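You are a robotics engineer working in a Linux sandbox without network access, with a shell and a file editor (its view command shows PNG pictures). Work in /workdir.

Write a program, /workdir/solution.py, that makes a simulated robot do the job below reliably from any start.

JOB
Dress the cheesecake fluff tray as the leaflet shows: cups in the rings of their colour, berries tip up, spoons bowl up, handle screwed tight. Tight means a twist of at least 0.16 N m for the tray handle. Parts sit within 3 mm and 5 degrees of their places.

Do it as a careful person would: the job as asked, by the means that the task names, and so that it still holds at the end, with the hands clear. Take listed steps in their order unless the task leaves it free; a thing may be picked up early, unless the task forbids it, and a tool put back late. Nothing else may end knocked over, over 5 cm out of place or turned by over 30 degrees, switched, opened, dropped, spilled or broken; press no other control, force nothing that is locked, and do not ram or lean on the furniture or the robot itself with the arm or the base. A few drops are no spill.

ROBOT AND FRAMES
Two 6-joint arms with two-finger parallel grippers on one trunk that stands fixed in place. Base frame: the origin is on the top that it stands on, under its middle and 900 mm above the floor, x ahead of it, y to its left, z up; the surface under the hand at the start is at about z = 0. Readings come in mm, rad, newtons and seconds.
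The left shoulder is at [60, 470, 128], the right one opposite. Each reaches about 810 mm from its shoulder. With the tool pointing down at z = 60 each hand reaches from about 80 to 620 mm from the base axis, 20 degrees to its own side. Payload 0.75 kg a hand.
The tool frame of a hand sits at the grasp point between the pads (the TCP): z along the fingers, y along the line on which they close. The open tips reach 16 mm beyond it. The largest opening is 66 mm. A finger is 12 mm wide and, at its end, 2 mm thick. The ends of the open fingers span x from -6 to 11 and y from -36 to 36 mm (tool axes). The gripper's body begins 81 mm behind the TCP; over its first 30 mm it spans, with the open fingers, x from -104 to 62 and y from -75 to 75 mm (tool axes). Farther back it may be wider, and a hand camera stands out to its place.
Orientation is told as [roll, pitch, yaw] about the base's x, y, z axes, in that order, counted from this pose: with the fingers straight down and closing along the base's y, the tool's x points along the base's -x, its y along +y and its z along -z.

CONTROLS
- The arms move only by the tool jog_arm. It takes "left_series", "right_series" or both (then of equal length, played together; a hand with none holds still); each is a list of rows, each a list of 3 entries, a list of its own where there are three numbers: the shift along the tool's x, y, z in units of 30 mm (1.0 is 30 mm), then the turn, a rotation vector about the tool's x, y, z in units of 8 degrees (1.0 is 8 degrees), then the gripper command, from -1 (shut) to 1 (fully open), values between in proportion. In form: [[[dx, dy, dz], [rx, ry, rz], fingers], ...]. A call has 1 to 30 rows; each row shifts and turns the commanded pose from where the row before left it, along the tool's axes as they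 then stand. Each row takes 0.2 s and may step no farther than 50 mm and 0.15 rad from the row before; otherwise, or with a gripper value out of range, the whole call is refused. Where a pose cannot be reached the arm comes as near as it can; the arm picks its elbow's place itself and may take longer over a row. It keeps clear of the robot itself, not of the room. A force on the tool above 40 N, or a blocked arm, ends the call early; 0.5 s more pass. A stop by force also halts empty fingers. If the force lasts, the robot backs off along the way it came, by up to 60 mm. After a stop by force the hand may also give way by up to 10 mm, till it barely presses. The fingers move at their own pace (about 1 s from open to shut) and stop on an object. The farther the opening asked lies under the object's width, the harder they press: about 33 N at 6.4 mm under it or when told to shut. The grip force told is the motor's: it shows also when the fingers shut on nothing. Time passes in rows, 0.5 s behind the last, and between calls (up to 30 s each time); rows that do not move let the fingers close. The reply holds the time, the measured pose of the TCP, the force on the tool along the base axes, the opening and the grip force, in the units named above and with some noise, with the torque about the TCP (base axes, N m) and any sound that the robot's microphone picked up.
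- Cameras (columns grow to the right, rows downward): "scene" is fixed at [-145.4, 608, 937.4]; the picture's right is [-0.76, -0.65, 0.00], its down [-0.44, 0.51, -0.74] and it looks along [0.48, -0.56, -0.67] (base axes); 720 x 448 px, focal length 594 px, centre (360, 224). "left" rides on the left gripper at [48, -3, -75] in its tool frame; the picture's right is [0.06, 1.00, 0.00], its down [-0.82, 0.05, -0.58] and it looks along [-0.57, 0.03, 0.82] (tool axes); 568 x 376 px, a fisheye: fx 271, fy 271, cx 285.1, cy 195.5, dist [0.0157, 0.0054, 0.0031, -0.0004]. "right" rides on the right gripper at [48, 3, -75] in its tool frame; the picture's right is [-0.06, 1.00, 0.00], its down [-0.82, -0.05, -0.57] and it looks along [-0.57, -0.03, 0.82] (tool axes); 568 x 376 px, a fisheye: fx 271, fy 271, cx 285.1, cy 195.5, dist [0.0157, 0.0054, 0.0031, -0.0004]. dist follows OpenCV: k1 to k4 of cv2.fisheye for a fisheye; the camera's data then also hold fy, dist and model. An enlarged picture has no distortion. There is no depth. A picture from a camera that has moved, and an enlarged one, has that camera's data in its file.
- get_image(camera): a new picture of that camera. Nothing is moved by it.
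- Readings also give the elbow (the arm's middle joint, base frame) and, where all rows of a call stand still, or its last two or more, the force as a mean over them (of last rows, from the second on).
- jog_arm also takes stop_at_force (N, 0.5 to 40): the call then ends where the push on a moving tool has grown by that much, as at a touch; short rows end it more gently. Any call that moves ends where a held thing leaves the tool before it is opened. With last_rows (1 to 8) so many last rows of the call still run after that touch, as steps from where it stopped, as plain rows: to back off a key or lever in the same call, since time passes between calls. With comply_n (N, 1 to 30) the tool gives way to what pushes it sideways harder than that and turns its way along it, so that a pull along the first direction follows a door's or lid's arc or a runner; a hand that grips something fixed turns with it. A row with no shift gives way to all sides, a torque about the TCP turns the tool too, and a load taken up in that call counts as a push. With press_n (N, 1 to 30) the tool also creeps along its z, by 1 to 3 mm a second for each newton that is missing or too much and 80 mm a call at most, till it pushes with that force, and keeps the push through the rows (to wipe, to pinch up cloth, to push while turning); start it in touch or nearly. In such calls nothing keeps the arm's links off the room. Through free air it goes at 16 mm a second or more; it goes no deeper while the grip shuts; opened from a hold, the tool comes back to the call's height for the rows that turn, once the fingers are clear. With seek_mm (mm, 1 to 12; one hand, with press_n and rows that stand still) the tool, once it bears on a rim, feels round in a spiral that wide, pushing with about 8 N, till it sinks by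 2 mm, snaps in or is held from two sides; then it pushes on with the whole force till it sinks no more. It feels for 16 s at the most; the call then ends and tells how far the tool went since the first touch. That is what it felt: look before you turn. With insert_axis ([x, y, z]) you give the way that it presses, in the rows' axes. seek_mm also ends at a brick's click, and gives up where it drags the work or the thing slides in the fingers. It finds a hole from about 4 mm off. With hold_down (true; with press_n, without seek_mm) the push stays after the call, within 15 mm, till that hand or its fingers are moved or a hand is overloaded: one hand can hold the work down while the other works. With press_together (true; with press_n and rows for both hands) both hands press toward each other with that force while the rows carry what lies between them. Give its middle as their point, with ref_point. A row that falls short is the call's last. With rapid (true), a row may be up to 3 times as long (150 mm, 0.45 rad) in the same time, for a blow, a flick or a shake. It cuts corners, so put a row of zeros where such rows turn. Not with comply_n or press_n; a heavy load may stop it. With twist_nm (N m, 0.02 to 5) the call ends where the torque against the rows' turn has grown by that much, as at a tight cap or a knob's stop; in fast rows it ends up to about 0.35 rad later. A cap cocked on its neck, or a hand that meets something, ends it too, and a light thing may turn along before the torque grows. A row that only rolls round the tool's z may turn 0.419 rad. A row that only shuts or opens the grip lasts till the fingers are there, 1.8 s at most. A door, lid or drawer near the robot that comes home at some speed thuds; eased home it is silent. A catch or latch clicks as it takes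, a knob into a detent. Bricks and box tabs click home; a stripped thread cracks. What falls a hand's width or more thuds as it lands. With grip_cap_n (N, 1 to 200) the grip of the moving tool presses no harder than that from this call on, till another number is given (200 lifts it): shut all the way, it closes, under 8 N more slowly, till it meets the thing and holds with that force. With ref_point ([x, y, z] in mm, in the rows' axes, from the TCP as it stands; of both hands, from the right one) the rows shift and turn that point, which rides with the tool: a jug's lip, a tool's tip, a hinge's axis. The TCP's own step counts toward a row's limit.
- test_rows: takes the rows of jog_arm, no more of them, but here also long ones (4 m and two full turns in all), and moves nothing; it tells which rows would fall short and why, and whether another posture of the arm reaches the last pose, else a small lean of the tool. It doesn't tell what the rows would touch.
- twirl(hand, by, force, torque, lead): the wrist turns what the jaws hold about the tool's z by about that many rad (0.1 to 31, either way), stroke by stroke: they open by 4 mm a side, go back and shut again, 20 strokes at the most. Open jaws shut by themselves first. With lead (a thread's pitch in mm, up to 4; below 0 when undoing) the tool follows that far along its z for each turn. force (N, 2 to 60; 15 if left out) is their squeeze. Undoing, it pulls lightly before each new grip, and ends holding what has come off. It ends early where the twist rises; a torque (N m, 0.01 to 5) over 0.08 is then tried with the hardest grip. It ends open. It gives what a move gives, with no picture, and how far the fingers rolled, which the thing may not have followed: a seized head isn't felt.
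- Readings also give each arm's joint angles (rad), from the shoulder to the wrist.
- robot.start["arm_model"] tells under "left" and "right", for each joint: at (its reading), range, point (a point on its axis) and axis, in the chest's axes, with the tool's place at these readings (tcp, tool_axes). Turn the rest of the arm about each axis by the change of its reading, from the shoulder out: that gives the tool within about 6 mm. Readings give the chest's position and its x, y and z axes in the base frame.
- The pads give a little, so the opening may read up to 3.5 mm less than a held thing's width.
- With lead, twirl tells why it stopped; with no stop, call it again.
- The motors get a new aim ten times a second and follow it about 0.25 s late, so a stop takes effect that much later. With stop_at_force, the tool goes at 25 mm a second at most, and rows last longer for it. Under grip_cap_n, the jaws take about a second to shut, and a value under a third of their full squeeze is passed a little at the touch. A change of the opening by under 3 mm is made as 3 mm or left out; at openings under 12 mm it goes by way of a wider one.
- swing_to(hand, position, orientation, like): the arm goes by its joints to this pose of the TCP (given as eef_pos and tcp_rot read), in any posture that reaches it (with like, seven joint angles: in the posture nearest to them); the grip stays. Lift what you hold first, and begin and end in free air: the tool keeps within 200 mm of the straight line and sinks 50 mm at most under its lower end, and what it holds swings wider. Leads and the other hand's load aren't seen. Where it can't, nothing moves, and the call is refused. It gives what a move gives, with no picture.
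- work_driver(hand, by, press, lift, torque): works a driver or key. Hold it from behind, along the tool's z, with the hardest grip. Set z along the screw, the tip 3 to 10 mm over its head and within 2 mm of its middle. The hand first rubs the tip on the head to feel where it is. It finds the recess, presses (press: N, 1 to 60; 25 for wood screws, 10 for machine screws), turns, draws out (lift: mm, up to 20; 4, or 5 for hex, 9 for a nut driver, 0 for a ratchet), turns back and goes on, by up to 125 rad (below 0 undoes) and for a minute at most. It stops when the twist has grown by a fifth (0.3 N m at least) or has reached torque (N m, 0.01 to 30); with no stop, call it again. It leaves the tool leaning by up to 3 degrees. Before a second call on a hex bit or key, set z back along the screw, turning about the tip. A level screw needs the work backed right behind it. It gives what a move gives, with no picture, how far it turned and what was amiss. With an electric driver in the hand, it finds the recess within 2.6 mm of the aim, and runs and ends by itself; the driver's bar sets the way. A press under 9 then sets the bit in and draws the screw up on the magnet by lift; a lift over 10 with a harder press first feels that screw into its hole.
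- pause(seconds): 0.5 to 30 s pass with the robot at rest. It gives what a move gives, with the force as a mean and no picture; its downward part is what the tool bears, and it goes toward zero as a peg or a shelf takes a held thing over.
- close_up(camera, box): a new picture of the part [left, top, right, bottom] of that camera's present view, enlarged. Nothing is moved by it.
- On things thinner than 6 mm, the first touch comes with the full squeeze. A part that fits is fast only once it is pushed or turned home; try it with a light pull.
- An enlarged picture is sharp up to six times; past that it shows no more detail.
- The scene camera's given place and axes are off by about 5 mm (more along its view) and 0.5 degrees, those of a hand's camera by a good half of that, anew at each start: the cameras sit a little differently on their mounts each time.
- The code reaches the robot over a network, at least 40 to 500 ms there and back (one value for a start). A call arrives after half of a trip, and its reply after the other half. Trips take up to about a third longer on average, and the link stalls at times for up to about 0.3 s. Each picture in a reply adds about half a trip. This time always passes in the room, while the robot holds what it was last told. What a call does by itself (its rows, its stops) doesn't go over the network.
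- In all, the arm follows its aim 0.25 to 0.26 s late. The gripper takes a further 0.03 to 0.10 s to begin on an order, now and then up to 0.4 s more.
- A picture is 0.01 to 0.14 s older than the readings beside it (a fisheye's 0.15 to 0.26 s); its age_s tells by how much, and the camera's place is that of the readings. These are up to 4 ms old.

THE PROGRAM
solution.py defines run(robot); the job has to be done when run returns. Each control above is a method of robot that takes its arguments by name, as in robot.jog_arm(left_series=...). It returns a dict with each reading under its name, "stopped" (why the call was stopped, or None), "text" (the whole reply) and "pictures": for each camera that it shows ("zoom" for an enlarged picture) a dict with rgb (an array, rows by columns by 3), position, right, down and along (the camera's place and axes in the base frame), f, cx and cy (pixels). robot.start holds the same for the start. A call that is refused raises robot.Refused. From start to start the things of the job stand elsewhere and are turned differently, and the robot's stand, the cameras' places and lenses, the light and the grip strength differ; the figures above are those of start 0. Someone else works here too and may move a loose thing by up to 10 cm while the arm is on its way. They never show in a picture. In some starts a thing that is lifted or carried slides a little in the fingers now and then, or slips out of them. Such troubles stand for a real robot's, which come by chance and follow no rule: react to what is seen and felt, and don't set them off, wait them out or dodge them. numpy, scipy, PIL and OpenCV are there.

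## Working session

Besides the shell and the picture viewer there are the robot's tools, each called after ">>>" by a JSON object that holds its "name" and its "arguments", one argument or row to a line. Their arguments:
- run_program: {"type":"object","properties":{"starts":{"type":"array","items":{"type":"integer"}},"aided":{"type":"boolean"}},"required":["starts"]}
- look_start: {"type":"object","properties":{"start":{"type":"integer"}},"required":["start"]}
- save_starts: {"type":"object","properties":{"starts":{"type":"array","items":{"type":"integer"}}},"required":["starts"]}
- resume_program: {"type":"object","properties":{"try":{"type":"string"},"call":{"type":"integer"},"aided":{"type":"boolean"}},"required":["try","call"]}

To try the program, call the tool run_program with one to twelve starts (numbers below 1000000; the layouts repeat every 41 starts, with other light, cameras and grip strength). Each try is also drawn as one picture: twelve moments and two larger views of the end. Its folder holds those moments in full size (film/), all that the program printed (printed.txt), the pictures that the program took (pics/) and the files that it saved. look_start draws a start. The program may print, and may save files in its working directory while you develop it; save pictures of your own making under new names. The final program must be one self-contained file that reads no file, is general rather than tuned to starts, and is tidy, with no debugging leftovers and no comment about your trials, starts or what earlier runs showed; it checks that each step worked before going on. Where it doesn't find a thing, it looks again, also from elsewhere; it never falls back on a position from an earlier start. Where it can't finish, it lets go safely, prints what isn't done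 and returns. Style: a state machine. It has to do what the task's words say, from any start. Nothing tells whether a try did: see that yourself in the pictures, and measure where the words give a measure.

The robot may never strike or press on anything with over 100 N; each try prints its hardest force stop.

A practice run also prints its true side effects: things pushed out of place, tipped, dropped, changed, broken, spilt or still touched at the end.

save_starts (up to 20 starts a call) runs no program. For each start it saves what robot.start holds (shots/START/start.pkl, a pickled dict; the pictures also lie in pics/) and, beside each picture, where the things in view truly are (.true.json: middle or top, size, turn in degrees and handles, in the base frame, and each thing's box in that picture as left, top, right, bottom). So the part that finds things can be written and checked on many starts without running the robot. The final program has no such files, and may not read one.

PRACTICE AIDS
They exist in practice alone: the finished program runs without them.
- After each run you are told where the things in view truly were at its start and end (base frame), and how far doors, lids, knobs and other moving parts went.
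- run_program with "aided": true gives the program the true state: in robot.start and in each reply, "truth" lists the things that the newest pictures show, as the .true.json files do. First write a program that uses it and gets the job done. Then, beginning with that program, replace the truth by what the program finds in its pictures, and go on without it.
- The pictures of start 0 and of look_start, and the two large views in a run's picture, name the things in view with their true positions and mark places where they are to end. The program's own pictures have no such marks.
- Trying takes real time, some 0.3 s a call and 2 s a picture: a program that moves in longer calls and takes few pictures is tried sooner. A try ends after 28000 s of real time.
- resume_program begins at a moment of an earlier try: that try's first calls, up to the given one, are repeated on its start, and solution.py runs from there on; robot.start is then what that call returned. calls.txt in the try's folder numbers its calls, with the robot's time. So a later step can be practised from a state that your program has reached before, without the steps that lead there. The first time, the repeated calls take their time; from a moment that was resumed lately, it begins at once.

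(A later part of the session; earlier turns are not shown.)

```bash
cd /workdir; cat src/70_job.py
```

```text
# ---------------------------------------------------------------- the job

class Job:
    """The state machine. Each state is a method that gives the next state, or None at the end."""

    SURVEYS = 3
    ATTEMPTS = 14       # tries with one part
    SEARCHES = 8        # searches in a row for one part
    INSPECTIONS = 16
    TROUBLES = 60
    LIGHT_STROKES, STROKES = 11, 30
    TWISTS = 0.24, 0.21, 0.18   # N m that end the first, second and later firm strokes; a weak grip slips sooner
    # azimuth from the arm's side and tilt of the hand in degrees, its distance back and its height
    SURVEY_POSES = [(0, 0, 0, 250), (90, 0, 40, 220), (55, 15, 60, 220), (90, 30, 50, 200), (30, 30, 40, 200),
                    (55, 45, 20, 190), (140, 0, 0, 220), (200, -25, 0, 240), (120, 0, 20, 220), (55, 20, 70, 260)]

    def __init__(self, robot):
        self.robot = robot
        self.arms = [Arm(robot, "right"), Arm(robot, "left")]
        self.table = None
        self.part = self.seat = None    # the part being handled and its seat; no seat while it is set aside
        self.grasp = self.goal = None   # the tool's pose on the part, and the part's pose where it is to go
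        self.held = None                # the part's pose on the tool while it is held
        self.cone = None                # the hand's swing round the handle
        self.barred = set()             # (seat, part) for which there is no way as things stand
        self.errands = []               # parts to be put on free places, in this order, before anything else
        self.unseen = set()             # the kinds of part that were handled since the last inspection
        self.surveys = self.inspections = self.troubles = self.strokes = 0
        self.engaged = False            # whether the working hand is down at its part
        self.tray_doubted = self.tray_confirmed = self.tight = False

    def run(self):
        state = self.survey
        while state:
            try:
                state = state()
            except Exception as trouble:    # whatever goes wrong, the hands are to end empty and clear
                print("In %s: %s." % (state.__name__, trouble))
                self.troubles, self.tray_doubted = self.troubles + 1, isinstance(trouble, TrayMoved)
                state = None if state == self.finish else self.recover if self.troubles < self.TROUBLES else self.finish
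        self.report()

    # ---- moving about

    def other(self, arm):
        return self.arms[arm is self.arms[0]]

    def by_distance(self, point):
        return sorted(self.arms, key=lambda arm: span(arm.chain.shoulder, point))

    def try_go(self, arm, goal):
        """Moves the hand, with what it holds, clear of everything to a pose. Tells whether there was a way."""
        spheres, load, other = hand_spheres(arm.opening), [], self.other(arm)
        if self.held is not None:
            load = [self.part]
            if arm is self.part.arm:
                spheres = np.vstack([spheres, carried(self.held, self.part.spheres())])
        body = np.vstack([carried(other.pose, IDLE_HAND), arm_spheres(other.chain, other.angles)])
        if self.table and self.table.parts:
            room = self.table.room(*load, spheres=body)
        else:
            room = Room(BOARD + 95, spheres=body)
        poses = room.route(arm, arm.angles, goal, spheres)
        if poses:
            arm.move(*poses)
        return bool(poses)

    def go(self, arm, goal):
        if not self.try_go(arm, goal):
            raise Trouble("no clear way for the %s hand" % arm.side)

    def park(self, arm):
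        pose = hand_at(np.array([300.0, arm.sign * 370.0, 300.0]), -0.4 * arm.sign, 0.0)
        if span(arm.pose[:3, 3], pose[:3, 3]) > 20 or arm.pose[2, 3] < 280:
            self.go(arm, pose)

    def call_in(self, arm):
        """Sends the other arm out of this one's way."""
        self.park(self.other(arm))

    def face(self, arm, point, turn, slant, distance):
        """Turns a hand's camera on a point, at this slant or as near to it as the arm reaches. Tells if it could.

        turn is the azimuth from the line between the shoulder and the point; angles are in degrees.
        """
        self.call_in(arm)
        azimuth = bearing(point - arm.chain.shoulder) + arm.sign * np.radians(turn)
        return any(self.try_go(arm, vantage(arm, point, azimuth, np.radians(slant + more), distance + farther))
                   for more in (0, 7, 14, 22, 30) for farther in (0, 45))

    def watch(self, arm, point, stations):
        """Pictures of a point from those stations (turn, slant, distance) that can be reached."""
        return [arm.look() for station in stations if self.face(arm, point, *station)]

    # ---- getting to know the place

    def survey(self):
        """Finds the tray, calibrates each arm on it and takes stock of the parts on that arm's side."""
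        self.table, self.surveys = None, self.surveys + 1
        tray, sightings, views = self.find_tray(self.arms), {}, {}
        for arm in self.arms:
            sightings[arm], views[arm] = self.sight_from_all_round(arm, tray)
            tray = self.calibrate(sightings, views, tray)
        overviews = {arm: self.overview(arm, tray, [(-30, 240), (70, 320), (-30, 330)]) for arm in self.arms[::-1]}
        self.table = Table(tray, [arm.posed(view) for arm in self.arms for view in views[arm] + overviews[arm]])
        for kind in (Cup, Berry, Handle, Spoon):
            self.take_stock(kind, overviews)
        if len(self.table.parts) < len(self.table.seats) and self.surveys < self.SURVEYS:
            return self.survey
        return self.choose

    def find_tray(self, arms):
        """The tray's pose, up to a sixth of a turn."""
        for (x, y), arm in product([(320, 0), (320, 130), (320, -130), (400, 0), (320, 260), (320, -260)], arms):
            if self.face(arm, np.array([x, y, DECK]), 20, 15, 280):
                view = arm.look()
                pose = spot_tray(view)
                if pose is not None:
                    pose, _, share = fit_tray(view, pose)
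                    if share > 0.3:
                        return frame(view.hit(view.project(pose[:3, 3]), DECK), upright(pose)[:3, :3])
        raise Trouble("the tray is not to be seen")

    def sight_from_all_round(self, arm, tray):
        """Sightings of the tray from many postures of an arm, and the pictures taken for them."""
        self.call_in(arm)
        sightings, views = [], []
        for azimuth, tilt, back, height in self.SURVEY_POSES:
            azimuth = -arm.sign * np.radians(azimuth)
            place = np.array([tray[0, 3] - 20, tray[1, 3] + arm.sign * 50, height]) - heading(azimuth) * back
            inward = unit((arm.chain.shoulder - place) * [1, 1, 0])
            if not any(self.try_go(arm, frame(place + more * inward, hand_rotation(azimuth, np.radians(tilt))))
                       for more in (0, 35, 70)):
                continue
            views.append(arm.look())
            seen = spot_tray(views[-1])
            if seen is not None:
                seen, information, share = fit_tray(views[-1], turned_like(seen, tray))
                if share > 0.4:
                    sightings.append(sighting(views[-1], tray, seen, information))
                    arm.chain.calibrate(sightings, None)
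                    arm.cast = arm.cast + np.clip(colour_cast(views[-1], seen), -0.15, 0.15) / len(sightings)
        if len(sightings) < 5:
            raise Trouble("the %s camera saw too little of the tray" % arm.side)
        return sightings, views

    def calibrate(self, sightings, views, tray):
        """Fits the arms' errors to their sightings. Gives the tray's pose when the shoulders are where they belong."""
        seen, due = ([arm.chain.shoulder * [1, 1, 0] for arm in sightings],
                     [arm.chain.points[1] * [1, 1, 0] for arm in sightings])
        turn = rot(UP * (bearing(due[-1] - due[0]) - bearing(seen[-1] - seen[0])))
        move = frame(np.mean(due, 0), turn) @ frame(-np.mean(seen, 0))
        for arm in sightings:
            sightings[arm] = [(angles, move @ pose, weight) for angles, pose, weight in sightings[arm]]
            misfits = arm.chain.calibrate(sightings[arm], fit_fingers(views[arm], arm.chain.mount))
            if np.sum(misfits > 6) > 1:
                raise Trouble("the %s camera's views of the tray disagree" % arm.side)
        return move @ tray

    def overview(self, arm, tray, places):
        """Pictures of the arm's side of the board from places (ahead, aside) of the tray."""
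        self.call_in(arm)
        places = [np.array([tray[0, 3] + ahead, tray[1, 3] + arm.sign * aside, 320]) for ahead, aside in places]
        return [arm.look() for place in places
                if any(self.try_go(arm, frame(place - [back, 0, 0], hand_rotation(0.0, np.radians(tilt))))
                       for back, tilt in ((0, -10), (20, -3), (45, 5)))]

    def take_stock(self, kind, overviews):
        """Adds the parts of one kind to the table, with more pictures from elsewhere while some are missing."""
        table, found = self.table, []
        for more in ([], [(20, 190), (60, 260)], [(-90, 280), (20, 400)]):
            for arm, views in overviews.items():
                views += self.overview(arm, table.tray, more) if more else []
                centre = np.array([table.board[0, 3], table.tray[1, 3] + arm.sign * 280, BOARD])
                seen = [(score, pose, views) for score, pose in table.find_standing(kind, views, centre, (165, 180))]
                if kind.stand:
                    seen = self.look_closer(arm, kind, [pose for score, pose, _ in seen if score > 0.24])
                found += [(*entry, arm) for entry in seen if entry[0] > kind.sure]
            found = distinct(found, kind)[:kind.count]
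            if len(found) == kind.count:
                break
        found = [(kind(arm, pose), views) for _, pose, views, arm in found]
        table.parts += [part for part, _ in found]
        for part, views in found if kind.stand else []:
            table.stands.append((kind.stand, part.pose))
            part.pose = table.leaning(part, views)
        if kind is Cup:
            tints = [tint(views, apply(part.pose, FLUFF)) for part, views in found]
            for (part, _), flavour in zip(found, flavours(tints)):
                part.flavour = flavour

    def look_closer(self, arm, kind, poses):
        """(score, pose, pictures) for slim parts in their stands round these poses, from enlarged pictures."""
        found = []
        while poses:
            group = np.array([pose[:3, 3] for pose in poses if span(pose[:3, 3], poses[0][:3, 3]) < 190])
            poses = [pose for pose in poses if span(pose[:3, 3], poses[0][:3, 3]) >= 190]
            middle, points = np.median(group, 0), np.vstack([group, group + UP * kind.shape.height])
            views = [arm.look_at(points, 30) for turn in (0, -35) if self.face(arm, points.mean(0), turn, 32, 250)]
            found += [(score, pose, views) for score, pose in self.table.find_standing(kind, views, middle, 180)]
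        return found

    # ---- choosing and planning

    def choose(self):
        """Picks the next seat in the leaflet's order and the part for it, or the step that is due."""
        table = self.table
        for self.part in table.parts:
            if self.part.lost and self.part.searches < self.SEARCHES:
                return self.search
        if any(part.lost or part.attempts >= self.ATTEMPTS for part in self.errands):
            self.errands = []
        if self.errands:
            self.seat, self.part = None, self.errands[0]
            return self.approach
        for kind in (Cup, Spoon, Berry, Handle):
            pairs = [(seat, part) for seat in table.seats for part in table.parts
                     if seat.kind is kind and table.is_open(seat, part) and (seat, part) not in self.barred
                     and not part.lost and part.attempts < self.ATTEMPTS]
            if pairs:
                self.seat, self.part = min(pairs, key=self.urgency)
                return self.approach if self.part.seat or self.table.on_tray(self.part.middle) else self.glance
            if kind in (Cup, Berry) and kind in self.unseen and self.inspections < self.INSPECTIONS:
                return self.inspect
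        self.seat = table.seats[-1]
        if self.seat.done and not self.tight and self.seat.part.attempts < self.ATTEMPTS:
            self.part = self.seat.part
            self.part.attempts += 1
            return self.screw
        return self.inspect if self.unseen and self.inspections < self.INSPECTIONS else self.finish

    def urgency(self, pair):
        """Fallen spoons and parts on the tray come first and go to the nearest seat; then the farthest is served."""
        seat, part = pair
        spot, shoulder = self.table.spot(seat), part.arm.chain.shoulder
        if self.table.on_tray(part.middle) or part.tipped and part.stand:
            return 0, span(part.middle, spot), 0
        return 1 + part.tipped, -round(span(spot, shoulder)), span(part.middle, shoulder)

    def takes(self, arm, room, only_to_stand=False):
        """The tool poses at which an arm can take the part, the best first."""
        part = self.part
        choices = [choice for choice in part.grasps() if not only_to_stand or part.can_be_stood(choice[1])]
        return (tool for _, tool in room.postures(arm, choices, part.opening, part.way_in))

    def plans(self):
        """(arm, grasp, seat, goal): ways to take the part and set it down with the hand clear, the best first.

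        A stray part that cannot go straight to its seat is stood up on the board, or else laid down there better.
        """
        part, table = self.part, self.table
        room, ways = table.room(part), []
        if self.seat and self.seat.offset is not None:
            put, grasp = self.seat.put
            if room.along(part.way_in(table.tray @ put @ grasp), hand_spheres(part.opening)) > 0:
                part.pose = table.tray @ put
                yield part.arm, grasp, self.seat, shifted(part.pose, -self.seat.offset)
            self.seat.offset = None
        stray = part.tipped or not part.seat and table.ground(part.middle) != BOARD
        if self.seat and not (part.tipped and part.stands_alone):
            ways.append((self.seat, self.seated_goals))
        if part.stands_alone and (stray or not self.seat):
            ways.append((None, self.standing_goals))
        if part.tipped:
            ways.append((None, self.lying_goals))
        for (seat, goals), part.opening, arm in product(ways, part.openings, self.by_distance(part.middle)):
            for tool in islice(self.takes(arm, room, goals != self.lying_goals), 40):
                grasp = invert(part.pose) @ tool
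                goal = self.best_goal(arm, grasp, seat, goals(arm, grasp))
                if goal is not None and self.can_carry(arm, grasp, goal):
< truncated lines 271-563 >
...st(views, part.shape, part.rests(place), others, 1.2)
        pose, score, shown = observe(views, [(part.shape, pose)], pose, covariance(*part.play), others, (0.4, 0.001))
        if score > part.sure:
            offset, standing = part.offset(pose, upright(place)), lean(pose) < np.radians(4.2)
            seat.mark(offset, (part.tolerance if closely else 7.0) * standing, closely and standing)
            if not part.stand and (closely or not seat.done):
                part.pose = upright(pose) if standing else pose
            if part.stand and not seat.done:
                seat.bias = np.clip(seat.bias + 0.5 * unit(offset), -1.2, 1.2)
        return score, shown

    def inspect(self):
        """Looks the whole tray over from both sides, and reopens the seats whose parts do not sit right."""
        table, moves, views = self.table, [], {Cup: [], Spoon: [], Handle: []}
        self.inspections += 1
        centre = table.tray[:3, 3]
        spoons = [seat.part for seat in table.seats if seat.part and seat.kind is Spoon]
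        for arm in sorted(self.arms, key=lambda arm: span(arm.pose[:3, 3], centre)):
            point = centre + UP * 60 + 30 * unit((arm.chain.shoulder - centre) * [1, 1, 0])
            stations = [(40, 5, 180), (-20, 5, 180)]
            if spoons:
                askew = wrap(2 * (bearing(spoons[0].pose[:3, 1]) - bearing(point - arm.chain.shoulder))) / 2
                stations.append((arm.sign * np.degrees(askew), 45, 230))
            for station in stations:
                view = arm.look() if self.face(arm, point, *station) else None
                seen = table.sight_tray(view, centre, cups=False) if view else None
                if seen is not None:
                    moves.append(difference(seen @ table.tray, table.tray))
                    views[Cup if station[1] < 45 else Handle].append(view.moved(invert(seen)))
                    views[Spoon] += [arm.look_at(SPOON.corners(spoon.pose), 25).moved(invert(seen))
                                     for spoon in spoons if station[1] == 45]
        if len(views[Cup]) < 2:
            raise TrayMoved("the tray is not where it was")
        views[Berry], views[Handle] = views[Cup], views[Handle] + views[Cup]
        for seat in table.seats:
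            if seat.part:
                score, shown = self.judge(seat, views[seat.kind], closely=True)
                if shown > 0.6 and score < 0.75 * seat.kind.sure:
                    self.lose(seat.part)
        self.tight = self.tight and table.screwed_down()
        creep = np.median(moves, 0) * [1, 1, 0, 0, 0, 1]
        if np.linalg.norm(creep[:3]) + TRAY_RADIUS * abs(creep[5]) > 2.5:
            table.move_tray(nudge(table.tray, creep))
        self.unseen.clear()
        return self.view_berries

    def view_berries(self):
        """Looks down on each berry on the tray, to see that its tip is up and that it stands in its cup's middle."""
        seats = [seat for seat in self.table.seats if seat.kind is Berry and seat.part and seat.rests_on.part]
        for seat in sorted(seats, key=lambda seat: seat.part.middle[1]):
            berry, cup = seat.part, seat.rests_on.part
            offset = standing = None
            for arm in self.by_distance(berry.middle):
                inward = unit((arm.chain.shoulder - berry.middle) * [1, 1, 0])
                if offset is None and any(self.face(arm, berry.middle + back * inward, 115, 0, 170)
                                          for back in range(0, 100, 16)):
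                    view = arm.look_at(apply(cup.pose, CUP.radius * around(12) + UP * CUP_RIM), 8)
                    offset, standing = off_middle(view, berry.pose, cup.pose, self.table.solids(berry, cup))
            if standing is False and not seat.examined:
                self.lose(berry)
            elif offset is not None:
                seat.mark(offset, Berry.close_tolerance + 0.1 * berry.attempts + 0.4 * seat.examined)
                seat.examined = seat.done
        return self.choose

    # ---- the handle

    def screw(self):
        """Brings the open hand that best reaches it round the handle's knob."""
        part, knob = self.part, apply(self.part.pose, UP * self.part.knob)
        self.unseen.add(Handle)
        for arm, tilt in product(self.by_distance(knob), np.radians(part.tilts)):
            if arm.reach(*Cone(arm, knob + 15 * unit(knob - arm.chain.shoulder), tilt)(1, 0.75, 0.5, 0.25, 0)):
                break
        else:
            raise Trouble("no hand can turn the handle")
        part.arm, self.cone = arm, Cone(arm, knob, tilt)
        self.call_in(arm)
        arm.set_opening(part.opening)
        self.go(arm, part.way_in(*self.cone(0.5))[0])
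        self.cone.ends, self.engaged = [self.sight_knob(knob)] * 2, True
        arm.move(*part.way_in(*self.cone(0.5))[1:], *self.cone(*np.linspace(0.6, 1, 5)), stride=12)
        return self.swing_back

    def sight_knob(self, knob):
        """Where the working hand's camera sees the knob that is believed to be at this point."""
        part = self.part
        for spread in (2.0, 6.0):
            fit = Fit(part.arm.look(), [(HANDLE, frame(knob - UP * part.knob))], frame(knob),
                      covariance([spread, spread, 2.0], 0.01), self.table.things(part))
            if fit.score > part.sure:
                return fit.pose[:3, 3]
        raise Trouble("the handle's knob is not between the fingers")

    def swing_back(self):
        """Swings the open hand back round the knob, and sees where that lies at either end of the swing."""
        arm, cone = self.part.arm, self.cone
        moved = self.sight_knob(cone.ends[1]) - cone.ends[1]
        cone.ends = [end + moved for end in cone.ends]
        arm.move(*cone(*np.linspace(0.9, 0, 10)))
        cone.ends[0] = self.sight_knob(cone.ends[0])
        arm.settle(*cone(0), within=(0.7, 0.7, 2.0), tries=3)
        return self.stroke

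    def stroke(self):
        """Turns the handle: with a light grip while it runs down its thread, then firmly till it is tight."""
        part, arm, cone = self.part, self.part.arm, self.cone
        self.strokes += 1
        arm.set_opening(0, 8 if self.strokes <= self.LIGHT_STROKES else 200)
        if not 24 < arm.opening < part.widths[1]:
            raise Trouble("the fingers did not close on the handle's knob")
        shares = np.linspace(0, 1, 23)[1:]
        if self.strokes <= self.LIGHT_STROKES:
            arm.move(*cone(*shares), free=False)
        else:
            twists, aim = [], self.TWISTS[min(self.strokes - self.LIGHT_STROKES, len(self.TWISTS)) - 1]
            for pair in shares.reshape(-1, 2):
                arm.move(*cone(*pair), free=False)
                twists.append(arm.twist())
                self.tight = sum(twists[-3:]) / 3 > aim and len(twists) >= 3
                if self.tight:
                    break
        if self.tight or self.strokes >= self.STROKES:
            self.open_and_withdraw()
            return self.choose
        arm.set_opening(part.opening)
        return self.swing_back

    # ---- when something goes wrong

    def lose(self, part):
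        print("The %s is not where it should be." % part.name)
        if part.seat:
            part.seat.vacate()
        part.lost = True

    def search(self):
        """Looks for a part that is not where it was: round that place first, then on and before the whole board."""
        part, table = self.part, self.table
        centres = [table.tray[:3, 3] + [ahead, aside, 0] for ahead in (0, -170) for aside in (0, -260, 260)]
        centres = [part.middle] + sorted(centres, key=lambda centre: span(centre, part.middle))
        centre, reach = centres[part.searches % len(centres)], 190 if part.searches else 150
        centre, part.searches = np.r_[centre[:2], DECK], part.searches + 1
        arms = self.by_distance(centre)[:1 + (span(centre, table.tray[:3, 3]) < 200)]
        views = [view for arm in arms
                 for view in self.watch(arm, centre, [(45, 18, 260), (0, 5, 260), (-45, 18, 260)])]
        self.roll_call(views)
        for score, pose in table.find_anywhere(part, views, centre, reach)[:3] if views else []:
            if score > 0.7 * part.sure and self.examine(pose):
                self.barred.clear()
                break
        return self.choose

    def examine(self, pose):
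        """Takes a closer look for the lost part, or another of its kind, about this pose. Tells if it is there."""
        part, table = self.part, self.table
        middle, views = apply(pose, UP * part.shape.height / 2), []
        for arm in self.by_distance(middle)[:1 + table.on_tray(middle)]:
            views += [arm.look_at(part.shape.corners(pose), 25)
                      for station in ((50, 30, 190), (0, 5, 190), (-45, 30, 190)) if self.face(arm, middle, *station)]
        if isinstance(part, Berry):
            pose = lie_of_berry(views, apply(pose, UP * part.waist), table.solids())
        found = table.rate(type(part), views, [pose], tipped=True)
        if not found or found[0][0] < part.sure:
            return False
        pose = table.at_rest(part.shape, pose if isinstance(part, Berry) else found[0][1])
        if isinstance(part, Cup):
            hue = tint(views, apply(pose, FLUFF * [0.5, 0.5, 0.8]))
            part = min((cup for cup in table.parts if cup.lost and isinstance(cup, Cup)),
                       key=lambda cup: np.linalg.norm(hue - FLAVOURS[cup.flavour]))
        part.pose, part.lost, part.searches = pose, False, 0
        for seat in table.seats:
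            if table.is_open(seat, part) and not part.tipped and np.linalg.norm(pose[:3, 3] - table.spot(seat)) < 8:
                seat.take(part)
                seat.done, seat.examined, part.pose = True, True, table.seated(seat, pose)
                self.unseen.add(seat.kind)
        return True

    def make_room(self):
        """Finds the fewest cups and berries to put aside so that a hand can get at a stray part; else the nearest.

        A fallen part that nothing hems in is looked at anew.
        """
        part, table = self.part, self.table
        riders = {seat.rests_on.part: [seat.part] for seat in table.seats if seat.rests_on and seat.part}
        near = [other for other in table.parts if other.stands_alone and not (other is part or other.lost)
                and span(other.middle, part.middle) < 120]
        loads = [riders.get(other, []) + [other] for other in sorted(near, key=lambda p: span(p.middle, part.middle))]
        groups = [sum(some, []) for count in range(4) for some in combinations(loads[:6], count)]
        for group, part.opening, arm in product(groups, part.openings, self.arms):
            if next(self.takes(arm, table.room(part, *group)), None) is not None:
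                break
        else:
            group = sum(loads[:2], []) * table.on_tray(part.middle)
        self.errands = list(dict.fromkeys(group)) + [part] if group else []
        part.lost = part.tipped and not group
        part.attempts += bool(group or part.lost)
        return self.choose

    def locate_tray(self):
        """Finds the tray anew with a free hand."""
        table = self.table
        arms = self.arms if self.held is None else [self.other(self.part.arm)]
        centre = table.tray[:3, 3]
        views = self.watch(arms[0], centre, [(20, 15, 280)])
        if not any(table.sight_tray(view, centre, cups=False) is not None for view in views):
            table.move_tray(turned_like(self.find_tray(arms), table.tray))
        self.tray_confirmed = True
        self.barred.clear()
        if self.held is None:
            return self.choose
        self.call_in(self.part.arm)
        self.goal = frame(table.spot(self.seat), self.goal[:3, :3])
        return self.carry

    def set_aside(self):
        """Finds a free place on the board for the part in the hand; a slim one that stood goes back where it was."""
        part, grasp, goal = self.part, invert(self.held), self.part.pose
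        if part.stands_alone or part.tipped:
            goals = self.standing_goals if part.stands_alone else self.lying_goals
            goal = self.best_goal(part.arm, grasp, None, goals(part.arm, grasp))
        if goal is None:
            return self.let_go
        self.seat, self.goal = None, goal
        return self.carry

    def let_go(self):
        """Lowers the part straight down till it rests on something, and leaves it to be looked at anew."""
        part, arm = self.part, self.part.arm
        self.goal = arm.pose @ self.held
        drop = part.shape.corners(self.goal)[:, 2].min() - self.table.ground(self.goal[:3, 3])
        with suppress(Trouble):
            for height in np.r_[np.arange(-5, -drop, -5), -drop - 1.5]:
                if not self.holds() or self.sink_to(height) > 3.2:
                    break
        part.pose, part.lost = arm.pose @ self.held, True
        self.open_and_withdraw()
        return self.choose

    def recover(self):
        """Backs away from whatever went wrong, and tries again."""
        if self.part is None:
            return self.survey if self.surveys < self.SURVEYS else self.choose if self.table else self.finish
        part, arm = self.part, self.part.arm
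        if self.holds():
            part.attempts += 1
            if part.attempts > self.ATTEMPTS + 3:
                return self.let_go
            arm.move(shifted(arm.pose, UP * 15), stride=10, free=False)
            if self.seat and part.attempts > self.ATTEMPTS:
                return self.set_aside
            return self.locate_tray if self.tray_doubted else self.carry
        at_tray = ((self.engaged or isinstance(part, Handle))
                   and span(arm.pose[:3, 3], self.table.tray[:3, 3]) < TRAY_RADIUS + part.shape.height)
        if self.held is not None:
            now = arm.pose @ self.held
            back = (part.pose[:3, 3] - now[:3, 3]) * [1, 1, 0]
            part.pose, part.lost = shifted(now, unit(back) * min(60, np.linalg.norm(back))), True
        if self.engaged:
            self.open_and_withdraw()
        if self.tray_doubted:
            return self.locate_tray
        return self.inspect if at_tray and self.inspections < self.INSPECTIONS else self.choose

    def finish(self):
        """Lets go of anything still held and takes the hands clear."""
        with suppress(Trouble):
            if self.held is not None:
                self.let_go()
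            elif self.engaged:
                self.open_and_withdraw()
        for arm in self.arms:
            with suppress(Trouble):
                self.park(arm)

    def report(self):
        seats = self.table.seats if self.table else []
        undone = [str(seat) for seat in seats if not seat.done] + ["tightening the handle"] * (not self.tight)
        print("Not done: %s." % ", ".join(undone if seats else ["anything"]) if undone else "The tray is dressed.")


def run(robot):
    Job(robot).run()
```

```bash
cd /workdir; sed -n 268,566p src/70_job.py
```

```text
                grasp = invert(part.pose) @ tool
                goal = self.best_goal(arm, grasp, seat, goals(arm, grasp))
                if goal is not None and self.can_carry(arm, grasp, goal):
                    yield arm, grasp, seat, goal

    def can_carry(self, arm, grasp, goal):
        """Whether a part that is to be turned up, or to go to the end of the arm's reach, can be got to its goal."""
        part = self.part
        put, lifted = shifted(goal, UP * part.over) @ grasp, arm.reach(shifted(part.pose, UP * part.lift) @ grasp)
        if arm.chain.strain(put) < 0.95 and not part.tipped or not lifted:
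            return bool(lifted)
        spheres = np.vstack([hand_spheres(part.widths[1]), carried(invert(grasp), part.spheres())])
        farther = shifted(put, 4 * unit(put[:3, 3] - arm.chain.shoulder))
        return bool(self.table.room(part).route(arm, lifted[0], farther, spheres))

    def seated_goals(self, arm, grasp):
        """(penalty, pose) for the part in its seat."""
        part = self.part
        poses = [spun(part.pose, turn) for turn in ((0, np.pi) if part.shape.flat else part.azimuths)]
        return [(0.0, self.table.seated(self.seat, pose)) for pose in poses]

    def standing_goals(self, arm, grasp):
        """(penalty, pose) for the part standing at a free place, leaning no more than it will right itself from."""
        shape = self.part.shape
        axis = -grasp[:3, 1] * np.sign(grasp[2, 0])
        return [(0.5 * (angle + rank), shape.resting(rot(UP * turn) @ rot(axis * np.radians(angle)), place))
                for rank, place in enumerate(self.table.free_places(self.part, arm))
                for turn in Part.azimuths[::2] for angle in (0, 7, 13, 19)]

    def lying_goals(self, arm, grasp):
        """(penalty, pose) for the part as it lies now, but where and so turned that it can be taken to be stood up."""
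        part, table, room, seat = self.part, self.table, self.table.room(self.part), self.seat
        for taker in (arm, self.other(arm)):
            regrasps = [regrasp for regrasp in part.regrasps() if part.stands_alone or not seat
                        or self.best_goal(taker, regrasp, seat, self.seated_goals(taker, regrasp)) is not None]
            poses = [part.shape.resting(rot(UP * turn) @ part.pose[:3, :3], place)
                     for place in table.free_places(part, arm, taker) * bool(regrasps) for turn in Part.azimuths[::2]]
            poses = [pose for pose in poses if table.on_board(part.shape.corners(pose), 20).all()
                     and room.along([shifted(pose, UP * (25 if part.shape.flat else 15))], part.spheres()) > 8]
            choices = [(0.0, pose @ regrasp, pose) for regrasp in regrasps for pose in poses]
            good = list(islice(room.postures(taker, choices, part.opening, part.way_in), 60))
            if good:
                return [(0.2 * rank, pose) for rank, (_, _, pose) in enumerate(good)]
        return []

    def best_goal(self, arm, grasp, seat, goals):
        """The goal that suits the hand best, or None."""
        part = self.part
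        room = self.table.room(part, seat and seat.rests_on and seat.rests_on.part)
        puts = room.postures(arm, [(penalty, goal @ grasp, goal) for penalty, goal in goals], part.opening,
                             lambda tool: [shifted(tool, UP * part.over)] + part.way_in(tool))
        return next((goal for _, _, goal in puts), None)

    # ---- one part after the other

    def glance(self):
        """Looks down on the part on the way to it, to see that it and the things round it are where they were."""
        point = self.part.middle
        views = self.watch(self.by_distance(point)[0], point, [(0, 16, 280)])
        return self.approach if self.roll_call(views) else self.choose

    def roll_call(self, views, *without):
        """Notes which loose parts the pictures ought to show and do not. Tells whether all were there."""
        table, missing = self.table, []
        for part in table.parts:
            near = [view for view in views if np.linalg.norm(view.eye - part.middle) < 360]
            if near and not (part.lost or part.seat or part.stand or part in without):
                pivot, doubt = frame(part.middle), covariance([3, 3, 1], 0.01)
                seen, score, shown = observe(near, [(part.shape, part.pose)], pivot, doubt, table.solids(part))
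                if shown > 0.7 and score < 0.7 * part.sure:
                    missing.append(part)
                elif score > part.sure and span(seen[:3, 3], part.middle) > 4:
                    part.pose = shifted(part.pose, (seen[:3, 3] - part.middle) * [1, 1, 0])
        for part in missing:
            self.lose(part)
        return not missing

    def approach(self):
        """Brings the open hand near the part and sees exactly where it stands."""
        part, table, due = self.part, self.table, self.seat
        for arm, grasp, seat, goal in islice(self.plans(), 6):
            self.call_in(arm)
            if abs(arm.opening - part.opening) > 2:
                arm.set_opening(part.opening)
            if self.try_go(arm, part.way_in(part.pose @ grasp)[0]):
                part.arm, self.grasp, self.seat, self.goal = arm, grasp, seat, goal
                break
        else:
            self.barred |= {(seat, part) for seat in table.seats if seat is due or part.tipped and part.stands_alone}
            self.errands = []
            stuck = all((seat, part) in self.barred for seat in table.seats if table.is_open(seat, part))
            return self.make_room if due and stuck and not part.seat else self.choose
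        part.attempts += 1
        if due and due.offset is not None:
            return self.grip
        view = self.picture_of(part.pose)
        if not self.sight_part(view):
            self.lose(part)
        if not self.roll_call([view], part) or part.lost:
            return self.choose
        way = part.way_in(part.pose @ self.grasp)
        return self.grip if table.room(part).along(way, hand_spheres(part.opening)) > -1 else self.choose

    def sight_part(self, view):
        """Corrects the part's pose by a picture from the hand that hovers over it. Tells whether that shows it."""
        part, table, pose = self.part, self.table, self.part.pose
        others, doubt = table.solids(part), covariance([2.5, 2.5, 1.3], [0.01, 0.01, 0])
        if part.seat:
            seen = self.sight_seat(part.seat, part.arm.look())
            pose, doubt = seen @ pose, covariance([2.0, 2.0, 0.5], [0.01, 0.01, 0])
            if part.stand:
                part.pose = pose
                return True
        elif part.tipped:
            doubt = covariance(2.0, [0.03, 0.03, 0.07])
        stands = [stand for stand in table.stands if span(stand[1][:3, 3], pose[:3, 3]) < 6 and not part.tipped]
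        if stands:
            others = [solid for solid in others if span(solid[1][:3, 3], pose[:3, 3]) > 6]
        pivot = frame(apply(pose, UP * part.waist * part.tipped))
        fit = Fit(view, [(part.shape, pose)] + stands, pivot, doubt, others)
        if fit.score > part.sure:
            pose = fit.pose @ invert(pivot) @ pose
            part.pose = frame(pose[:3, 3], part.pose[:3, :3]) if lean(pose) < np.radians(4) else pose
        return fit.score > part.sure

    def picture_of(self, pose):
        """A picture from the working hand of the part at this pose."""
        arm = self.part.arm
        return arm.look() if isinstance(self.part, Cup) else arm.look_at(self.part.shape.corners(pose), 45)

    def sight_seat(self, seat, view, insist=False):
        """The move from where a seat is believed to where the working hand's camera sees it."""
        part, table = self.part, self.table
        spot = table.spot(seat)
        held = [(part.shape, part.pose if self.held is None else view.hand @ self.held)]
        seen = table.sight_tray(view, spot, part, held=held)
        if seen is None and insist:
            raise TrayMoved("the tray is not where it was")
        seen = np.eye(4) if seen is None else seen
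        if seat.kind is Spoon:
            sleeve = frame(apply(seen, spot - UP * 0.5))
            others = [(shape, seen @ pose) for shape, pose in table.things(part)] + held
            view = part.arm.look_at(apply(sleeve, UP * SLEEVE.height))
            fit = Fit(view, [(SLEEVE, sleeve)], sleeve, covariance([0.8, 0.8, 0.2], 0.001), others)
            if fit.score > 0.4:
                seen = fit.pose @ invert(sleeve) @ seen
        return seen

    def grip(self):
        """Takes the part and lifts it; by very little if it only has to be shifted in its seat."""
        part, arm = self.part, self.part.arm
        grasp, self.engaged = part.pose @ self.grasp, True
        arm.move(*part.way_in(grasp)[1:], stride=12)
        arm.settle(grasp, within=(0.7, 0.7, 1.2))
        if part.tipped and part.shape.flat:
            arm.move(shifted(grasp, -UP * 6), stride=3, free=False)
        arm.set_opening(0, part.force)
        held = invert(arm.pose) @ part.pose
        self.held = shifted(held, [0, -apply(held @ self.grasp, PINCH)[1], 0])
        slight = self.seat and self.seat.offset is not None
        if part.seat:
            part.seat.vacate()
        if not part.widths[0] < arm.opening < part.widths[1]:
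            self.held = None
            self.lose(part)
            raise Trouble("the fingers did not close on the %s" % part.name)
        self.errands = [other for other in self.errands if other is not part]
        if slight:
            return self.touch_down
        arm.move(arm.aimed(shifted(grasp, UP * part.lift)), stride=10)
        return self.carry

    def holds(self):
        return self.held is not None and self.part.arm.opening > self.part.widths[0] / 2

    def check_hold(self):
        if not self.holds():
            raise Trouble("the fingers do not hold the %s" % self.part.name)

    def carry(self):
        """Brings the part over its goal and aims it there, from high and again from low."""
        part, arm = self.part, self.part.arm
        self.check_hold()
        if not self.try_go(arm, shifted(self.goal, UP * part.over) @ invert(self.held)):
            return self.set_aside if self.seat else self.let_go
        if not self.seat:
            self.hold_at(part.over, (0.8, 0.8, 3.0))
            return self.let_go
        if not self.aim() and part.stands_alone:
            print("The %s is not in the fingers as it was taken." % part.name)
            return self.set_aside
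        self.hold_at(part.low, (1.2, 1.2, 3.0))
        self.aim()
        return self.lower

    def aim(self):
        """Sees how the part sits in the fingers and where its seat lies. Tells whether the part was made out."""
        part, arm, seat = self.part, self.part.arm, self.seat
        self.check_hold()
        view = self.picture_of(arm.pose @ self.held)
        pose, pinch = view.hand @ self.held, frame(apply(view.hand, PINCH))
        doubt = covariance(*part.slide, rot(UP * bearing(facing(view.hand))))
        fits = (Fit(view, [(part.shape, pose)], pinch, doubt * growth ** 2, self.table.solids(part))
                for growth in (1.0, 2.5))
        fit = next((fit for fit in fits if fit.score > part.sure), None)
        if fit:
            self.held = invert(view.hand) @ fit.pose @ invert(pinch) @ pose
        if isinstance(part, Spoon):
            end = arm.look_at(apply(view.hand, self.held[:3, 3]))
            tilt = 5.0 if seat.blocked else 0.9
            self.held = invert(end.hand) @ true_spoon(end, end.hand @ self.held, apply(end.hand, PINCH), tilt)
        seen = self.sight_seat(seat, view if isinstance(part, Cup) else arm.look(), not self.tray_confirmed)
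        aside = part.probe * (0, 1, -1, 2, -2)[seat.blocked % 5] * facing(view.hand)
        self.goal = frame(apply(seen, self.table.spot(seat)) + seat.bias + aside, self.goal[:3, :3])
        return fit is not None

    def hold_at(self, height, within):
        """Brings the part's foot to rest at a height over its goal."""
        arm, foot = self.part.arm, self.held[:3, 3]
        target = shifted(self.goal, UP * height) @ invert(self.held)
        if np.linalg.norm(arm.miss(target, foot) / within) > 1:
            arm.move(arm.aimed(target, foot), stride=12)
            arm.settle(target, foot, within)

    def sink_to(self, height):
        """Lowers the part slowly toward a height over its goal. Tells how far above that it stays."""
        arm, foot = self.part.arm, self.held[:3, 3]
        target = shifted(self.goal, UP * height) @ invert(self.held)
        arm.move(arm.aimed(target, foot), stride=4.5, free=False)
        return arm.miss(target, foot)[2]

    def lower(self):
        """Lowers the part into its seat, and makes sure that it goes in. The hand follows where a sleeve leads it."""
        part = self.part
        self.hold_at(part.low, (0.6, 0.6, 2.5))
        for height in part.descent:
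            if self.sink_to(height) > part.lag:
                self.seat.blocked += 1
                raise Trouble("the %s does not go into its seat" % part.name)
            if part.stand:
                self.goal = shifted(self.goal, (part.arm.pose @ self.held - self.goal)[:3, 3] * [0.6, 0.6, 0])
        return self.touch_down

    def touch_down(self):
        """Trues the part up just over its place and sets it down; a berry again if the hand drifts on the way."""
        part, arm, foot = self.part, self.part.arm, self.held[:3, 3]
        put = shifted(self.goal, UP * part.descent[-1]) @ invert(self.held)
        for _ in range(3 if isinstance(part, Berry) else 1):
            arm.settle(put, foot, (0.5, 0.9, 2.5) if part.stand else (0.7, 0.7, 1.8), tries=4, free=False)
            for height in part.depth - (np.arange(4) * 3 if part.stand else np.arange(3) * 1.5):
                short = self.sink_to(height)
                if short > 1.6 if part.stand else height + short < 1.5:
                    break
            if span(apply(arm.pose, foot), self.goal[:3, 3]) < 0.9:
                break
        if part.stand:
            arm.move(shifted(arm.pose, -UP * 0.3), free=False)
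        return self.release

    def release(self):
        part, seat = self.part, self.seat
        self.check_hold()
        part.pose = self.table.seated(seat, self.goal)
        seat.take(part)
        seat.put = invert(self.table.tray) @ part.arm.pose @ self.held, invert(self.held)
        self.unseen.add(type(part))
        self.strokes *= seat.kind is not Handle
        self.open_and_withdraw()
        return self.check

    def open_and_withdraw(self):
        part, arm = self.part, self.part.arm
        self.held, self.engaged = None, False
        self.barred.clear()
        arm.set_opening(part.opening)
        arm.move(*part.way_in(arm.pose)[1::-1], stride=12)

    def check(self):
        """Looks whether the part sits as it should; if not it is taken up again."""
        part, seat = self.part, self.seat
        wide = part.arm.look()
        view = wide if isinstance(part, Cup) else self.picture_of(part.pose)
        score, _ = self.judge(seat, [view.moved(invert(self.sight_seat(seat, wide)))], bool(part.stand))
        if score < part.sure or isinstance(part, Berry) and not seat.done:
            self.lose(part)
        self.tray_confirmed = False
        return self.choose

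    def judge(self, seat, views, closely):
        """Notes whether pictures in the tray's frame show a seat's part well placed.

        Gives the score of its fit and how much of it the pictures should show.
        """
        part, table = seat.part, self.table
        place, others = table.seated(seat, part.pose), table.solids(part)
        pose = likeliest(views, part.shape, part.rests(place), others, 1.2)
        pose, score, shown = observe(views, [(part.shape, pose)], pose, covariance(*part.play), others, (0.4, 0.001))
        if score > part.sure:
            offset, standing = part.offset(pose, upright(place)), lean(pose) < np.radians(4.2)
```

```bash
cd /workdir; grep -n -E "^(3[0-9][0-9]) " runs/031_start130/notes.txt | cut -c1-200 | sed -n 1,110p
```

```text
209:301    fit 9 0.56/0.20 [-0.5  1.2  0.1  0.4  0.   0.2]
210:302    fit 1 0.84/0.42 [ 0.  -0.4  0.  -0.   0.   0. ]
211:305    fit 1 0.59/0.82 [-0.1  0.   0.1  0.   0.2  0. ]
212:307    fit 9 0.54/0.25 [-0.5  1.6  0.1  0.3 -0.   0.5]
213:308    fit 1 0.77/0.60 [-0.1 -1.   0.  -0.  -0.  -0. ]
214:308 lower   
215:319 touch_down   
216:322    miss [-0.2  1.7  4.3  0.1  0.7 -0.6] [-8.1, -10.3, 1.2]
217:322 release   
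218:324 check   
219:327    fit 9 0.59/0.36 [-0.1  1.2 -0.2  0.3  0.3  0.6]
220:328    fit 1 0.82/0.82 [-0.1 -0.2  0.  -0.  -0.  -0. ]
221:328    fit 1 0.55/0.72 [-0.6 -0.1  0.   0.1  0.2  0. ]
222:328    judge sp [435.  45.] 0.55 [-0.2  1.4 -0. ] 2.2 true (429.0, 39.0, 134.0, 2)
223:328    believed [435.4  47.4 133.8] true ([429.0, 39.0, 134.0], -91.0, 2)
224:328 glance   
225:331    roll 
226:331 approach spoon [463.8 363.8  64. ] @885
227:334    fit 2 0.21/1.00 [-5.9 -4.9 -0.6  0.4 -0.3 -0. ]
228:334 >> The spoon is not where it should be.
229:334    roll 
230:334    believed [463.  364.3 115.3] true None
231:334 search  [463.8 363.8  64. ] 
232:340    roll 
233:340    candidates 0.40(497,286,65|89) 0.40(497,357,65|90) 0.39(515,431,4|92) 0.39(497,320,66|91)
234:346    examine [497.1 337.7  65.5] 90 -> (False, array([496.7, 339.1,  65.2]), 90, 90)
235:346    cpu 8.97
236:346    believed [496.7 339.1  65.2] true None
237:346 glance   
238:348    roll 
239:348 approach spoon [497.1 287.8  65.2] @930
240:348    believed [496.7 339.1  65.2] true None
241:348 glance   
242:350    roll 
243:350 approach spoon [497.1 287.8  65.2] @932
244:350    believed [496.7 339.1  65.2] true None
245:350 glance   
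246:352    roll 
247:352 approach spoon [497.1 287.8  65.2] @935
248:352    believed [496.7 339.1  65.2] true None
249:352 make_room   
250:352    errands []
251:352 search  [497.1 287.8  65.2] 
252:358    roll 
253:358    candidates 0.41(506,377,-2|86) 0.40(489,358,63|88) 0.39(498,277,66|90) 0.38(507,223,-1|87)
254:364    examine [506.5 428.7   1. ] 87 -> False
255:370    examine [490.4 409.6  65.1] 88 -> (False, array([495.9, 408.5,  65.2]), 90, 92)
256:370    cpu 12.81
257:370    believed [495.9 408.5  65.2] true None
258:370 glance   
259:372    roll 
260:372 approach spoon [498.  357.3  65.2] @992
261:372    believed [495.9 408.5  65.2] true None
262:372 glance   
263:374    roll 
264:374 approach spoon [498.  357.3  65.2] @994
265:374    believed [495.9 408.5  65.2] true None
266:374 glance   
267:376    roll 
268:376 approach spoon [498.  357.3  65.2] @997
269:376    believed [495.9 408.5  65.2] true None
270:376 make_room   
271:376    errands []
272:376 search  [498.  357.3  65.2] 
273:382    roll 
274:382    candidates 0.46(495,511,3|91) 0.41(497,404,64|89) 0.39(497,359,65|90) 0.37(496,432,67|92)
275:390    examine [496.1 562.8   2.3] 91 -> False
276:396    examine [497.2 353.3  65.5] 89 -> (False, array([495.6, 355.8,  70.8]), 84, -93)
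277:396    cpu 14.33
278:396    believed [495.6 355.8  70.8] true None
279:396 glance   
280:398    roll 
281:398 approach spoon [497.8 406.8  65.8] @1063
282:398    believed [495.6 355.8  70.8] true None
283:398 glance   
```

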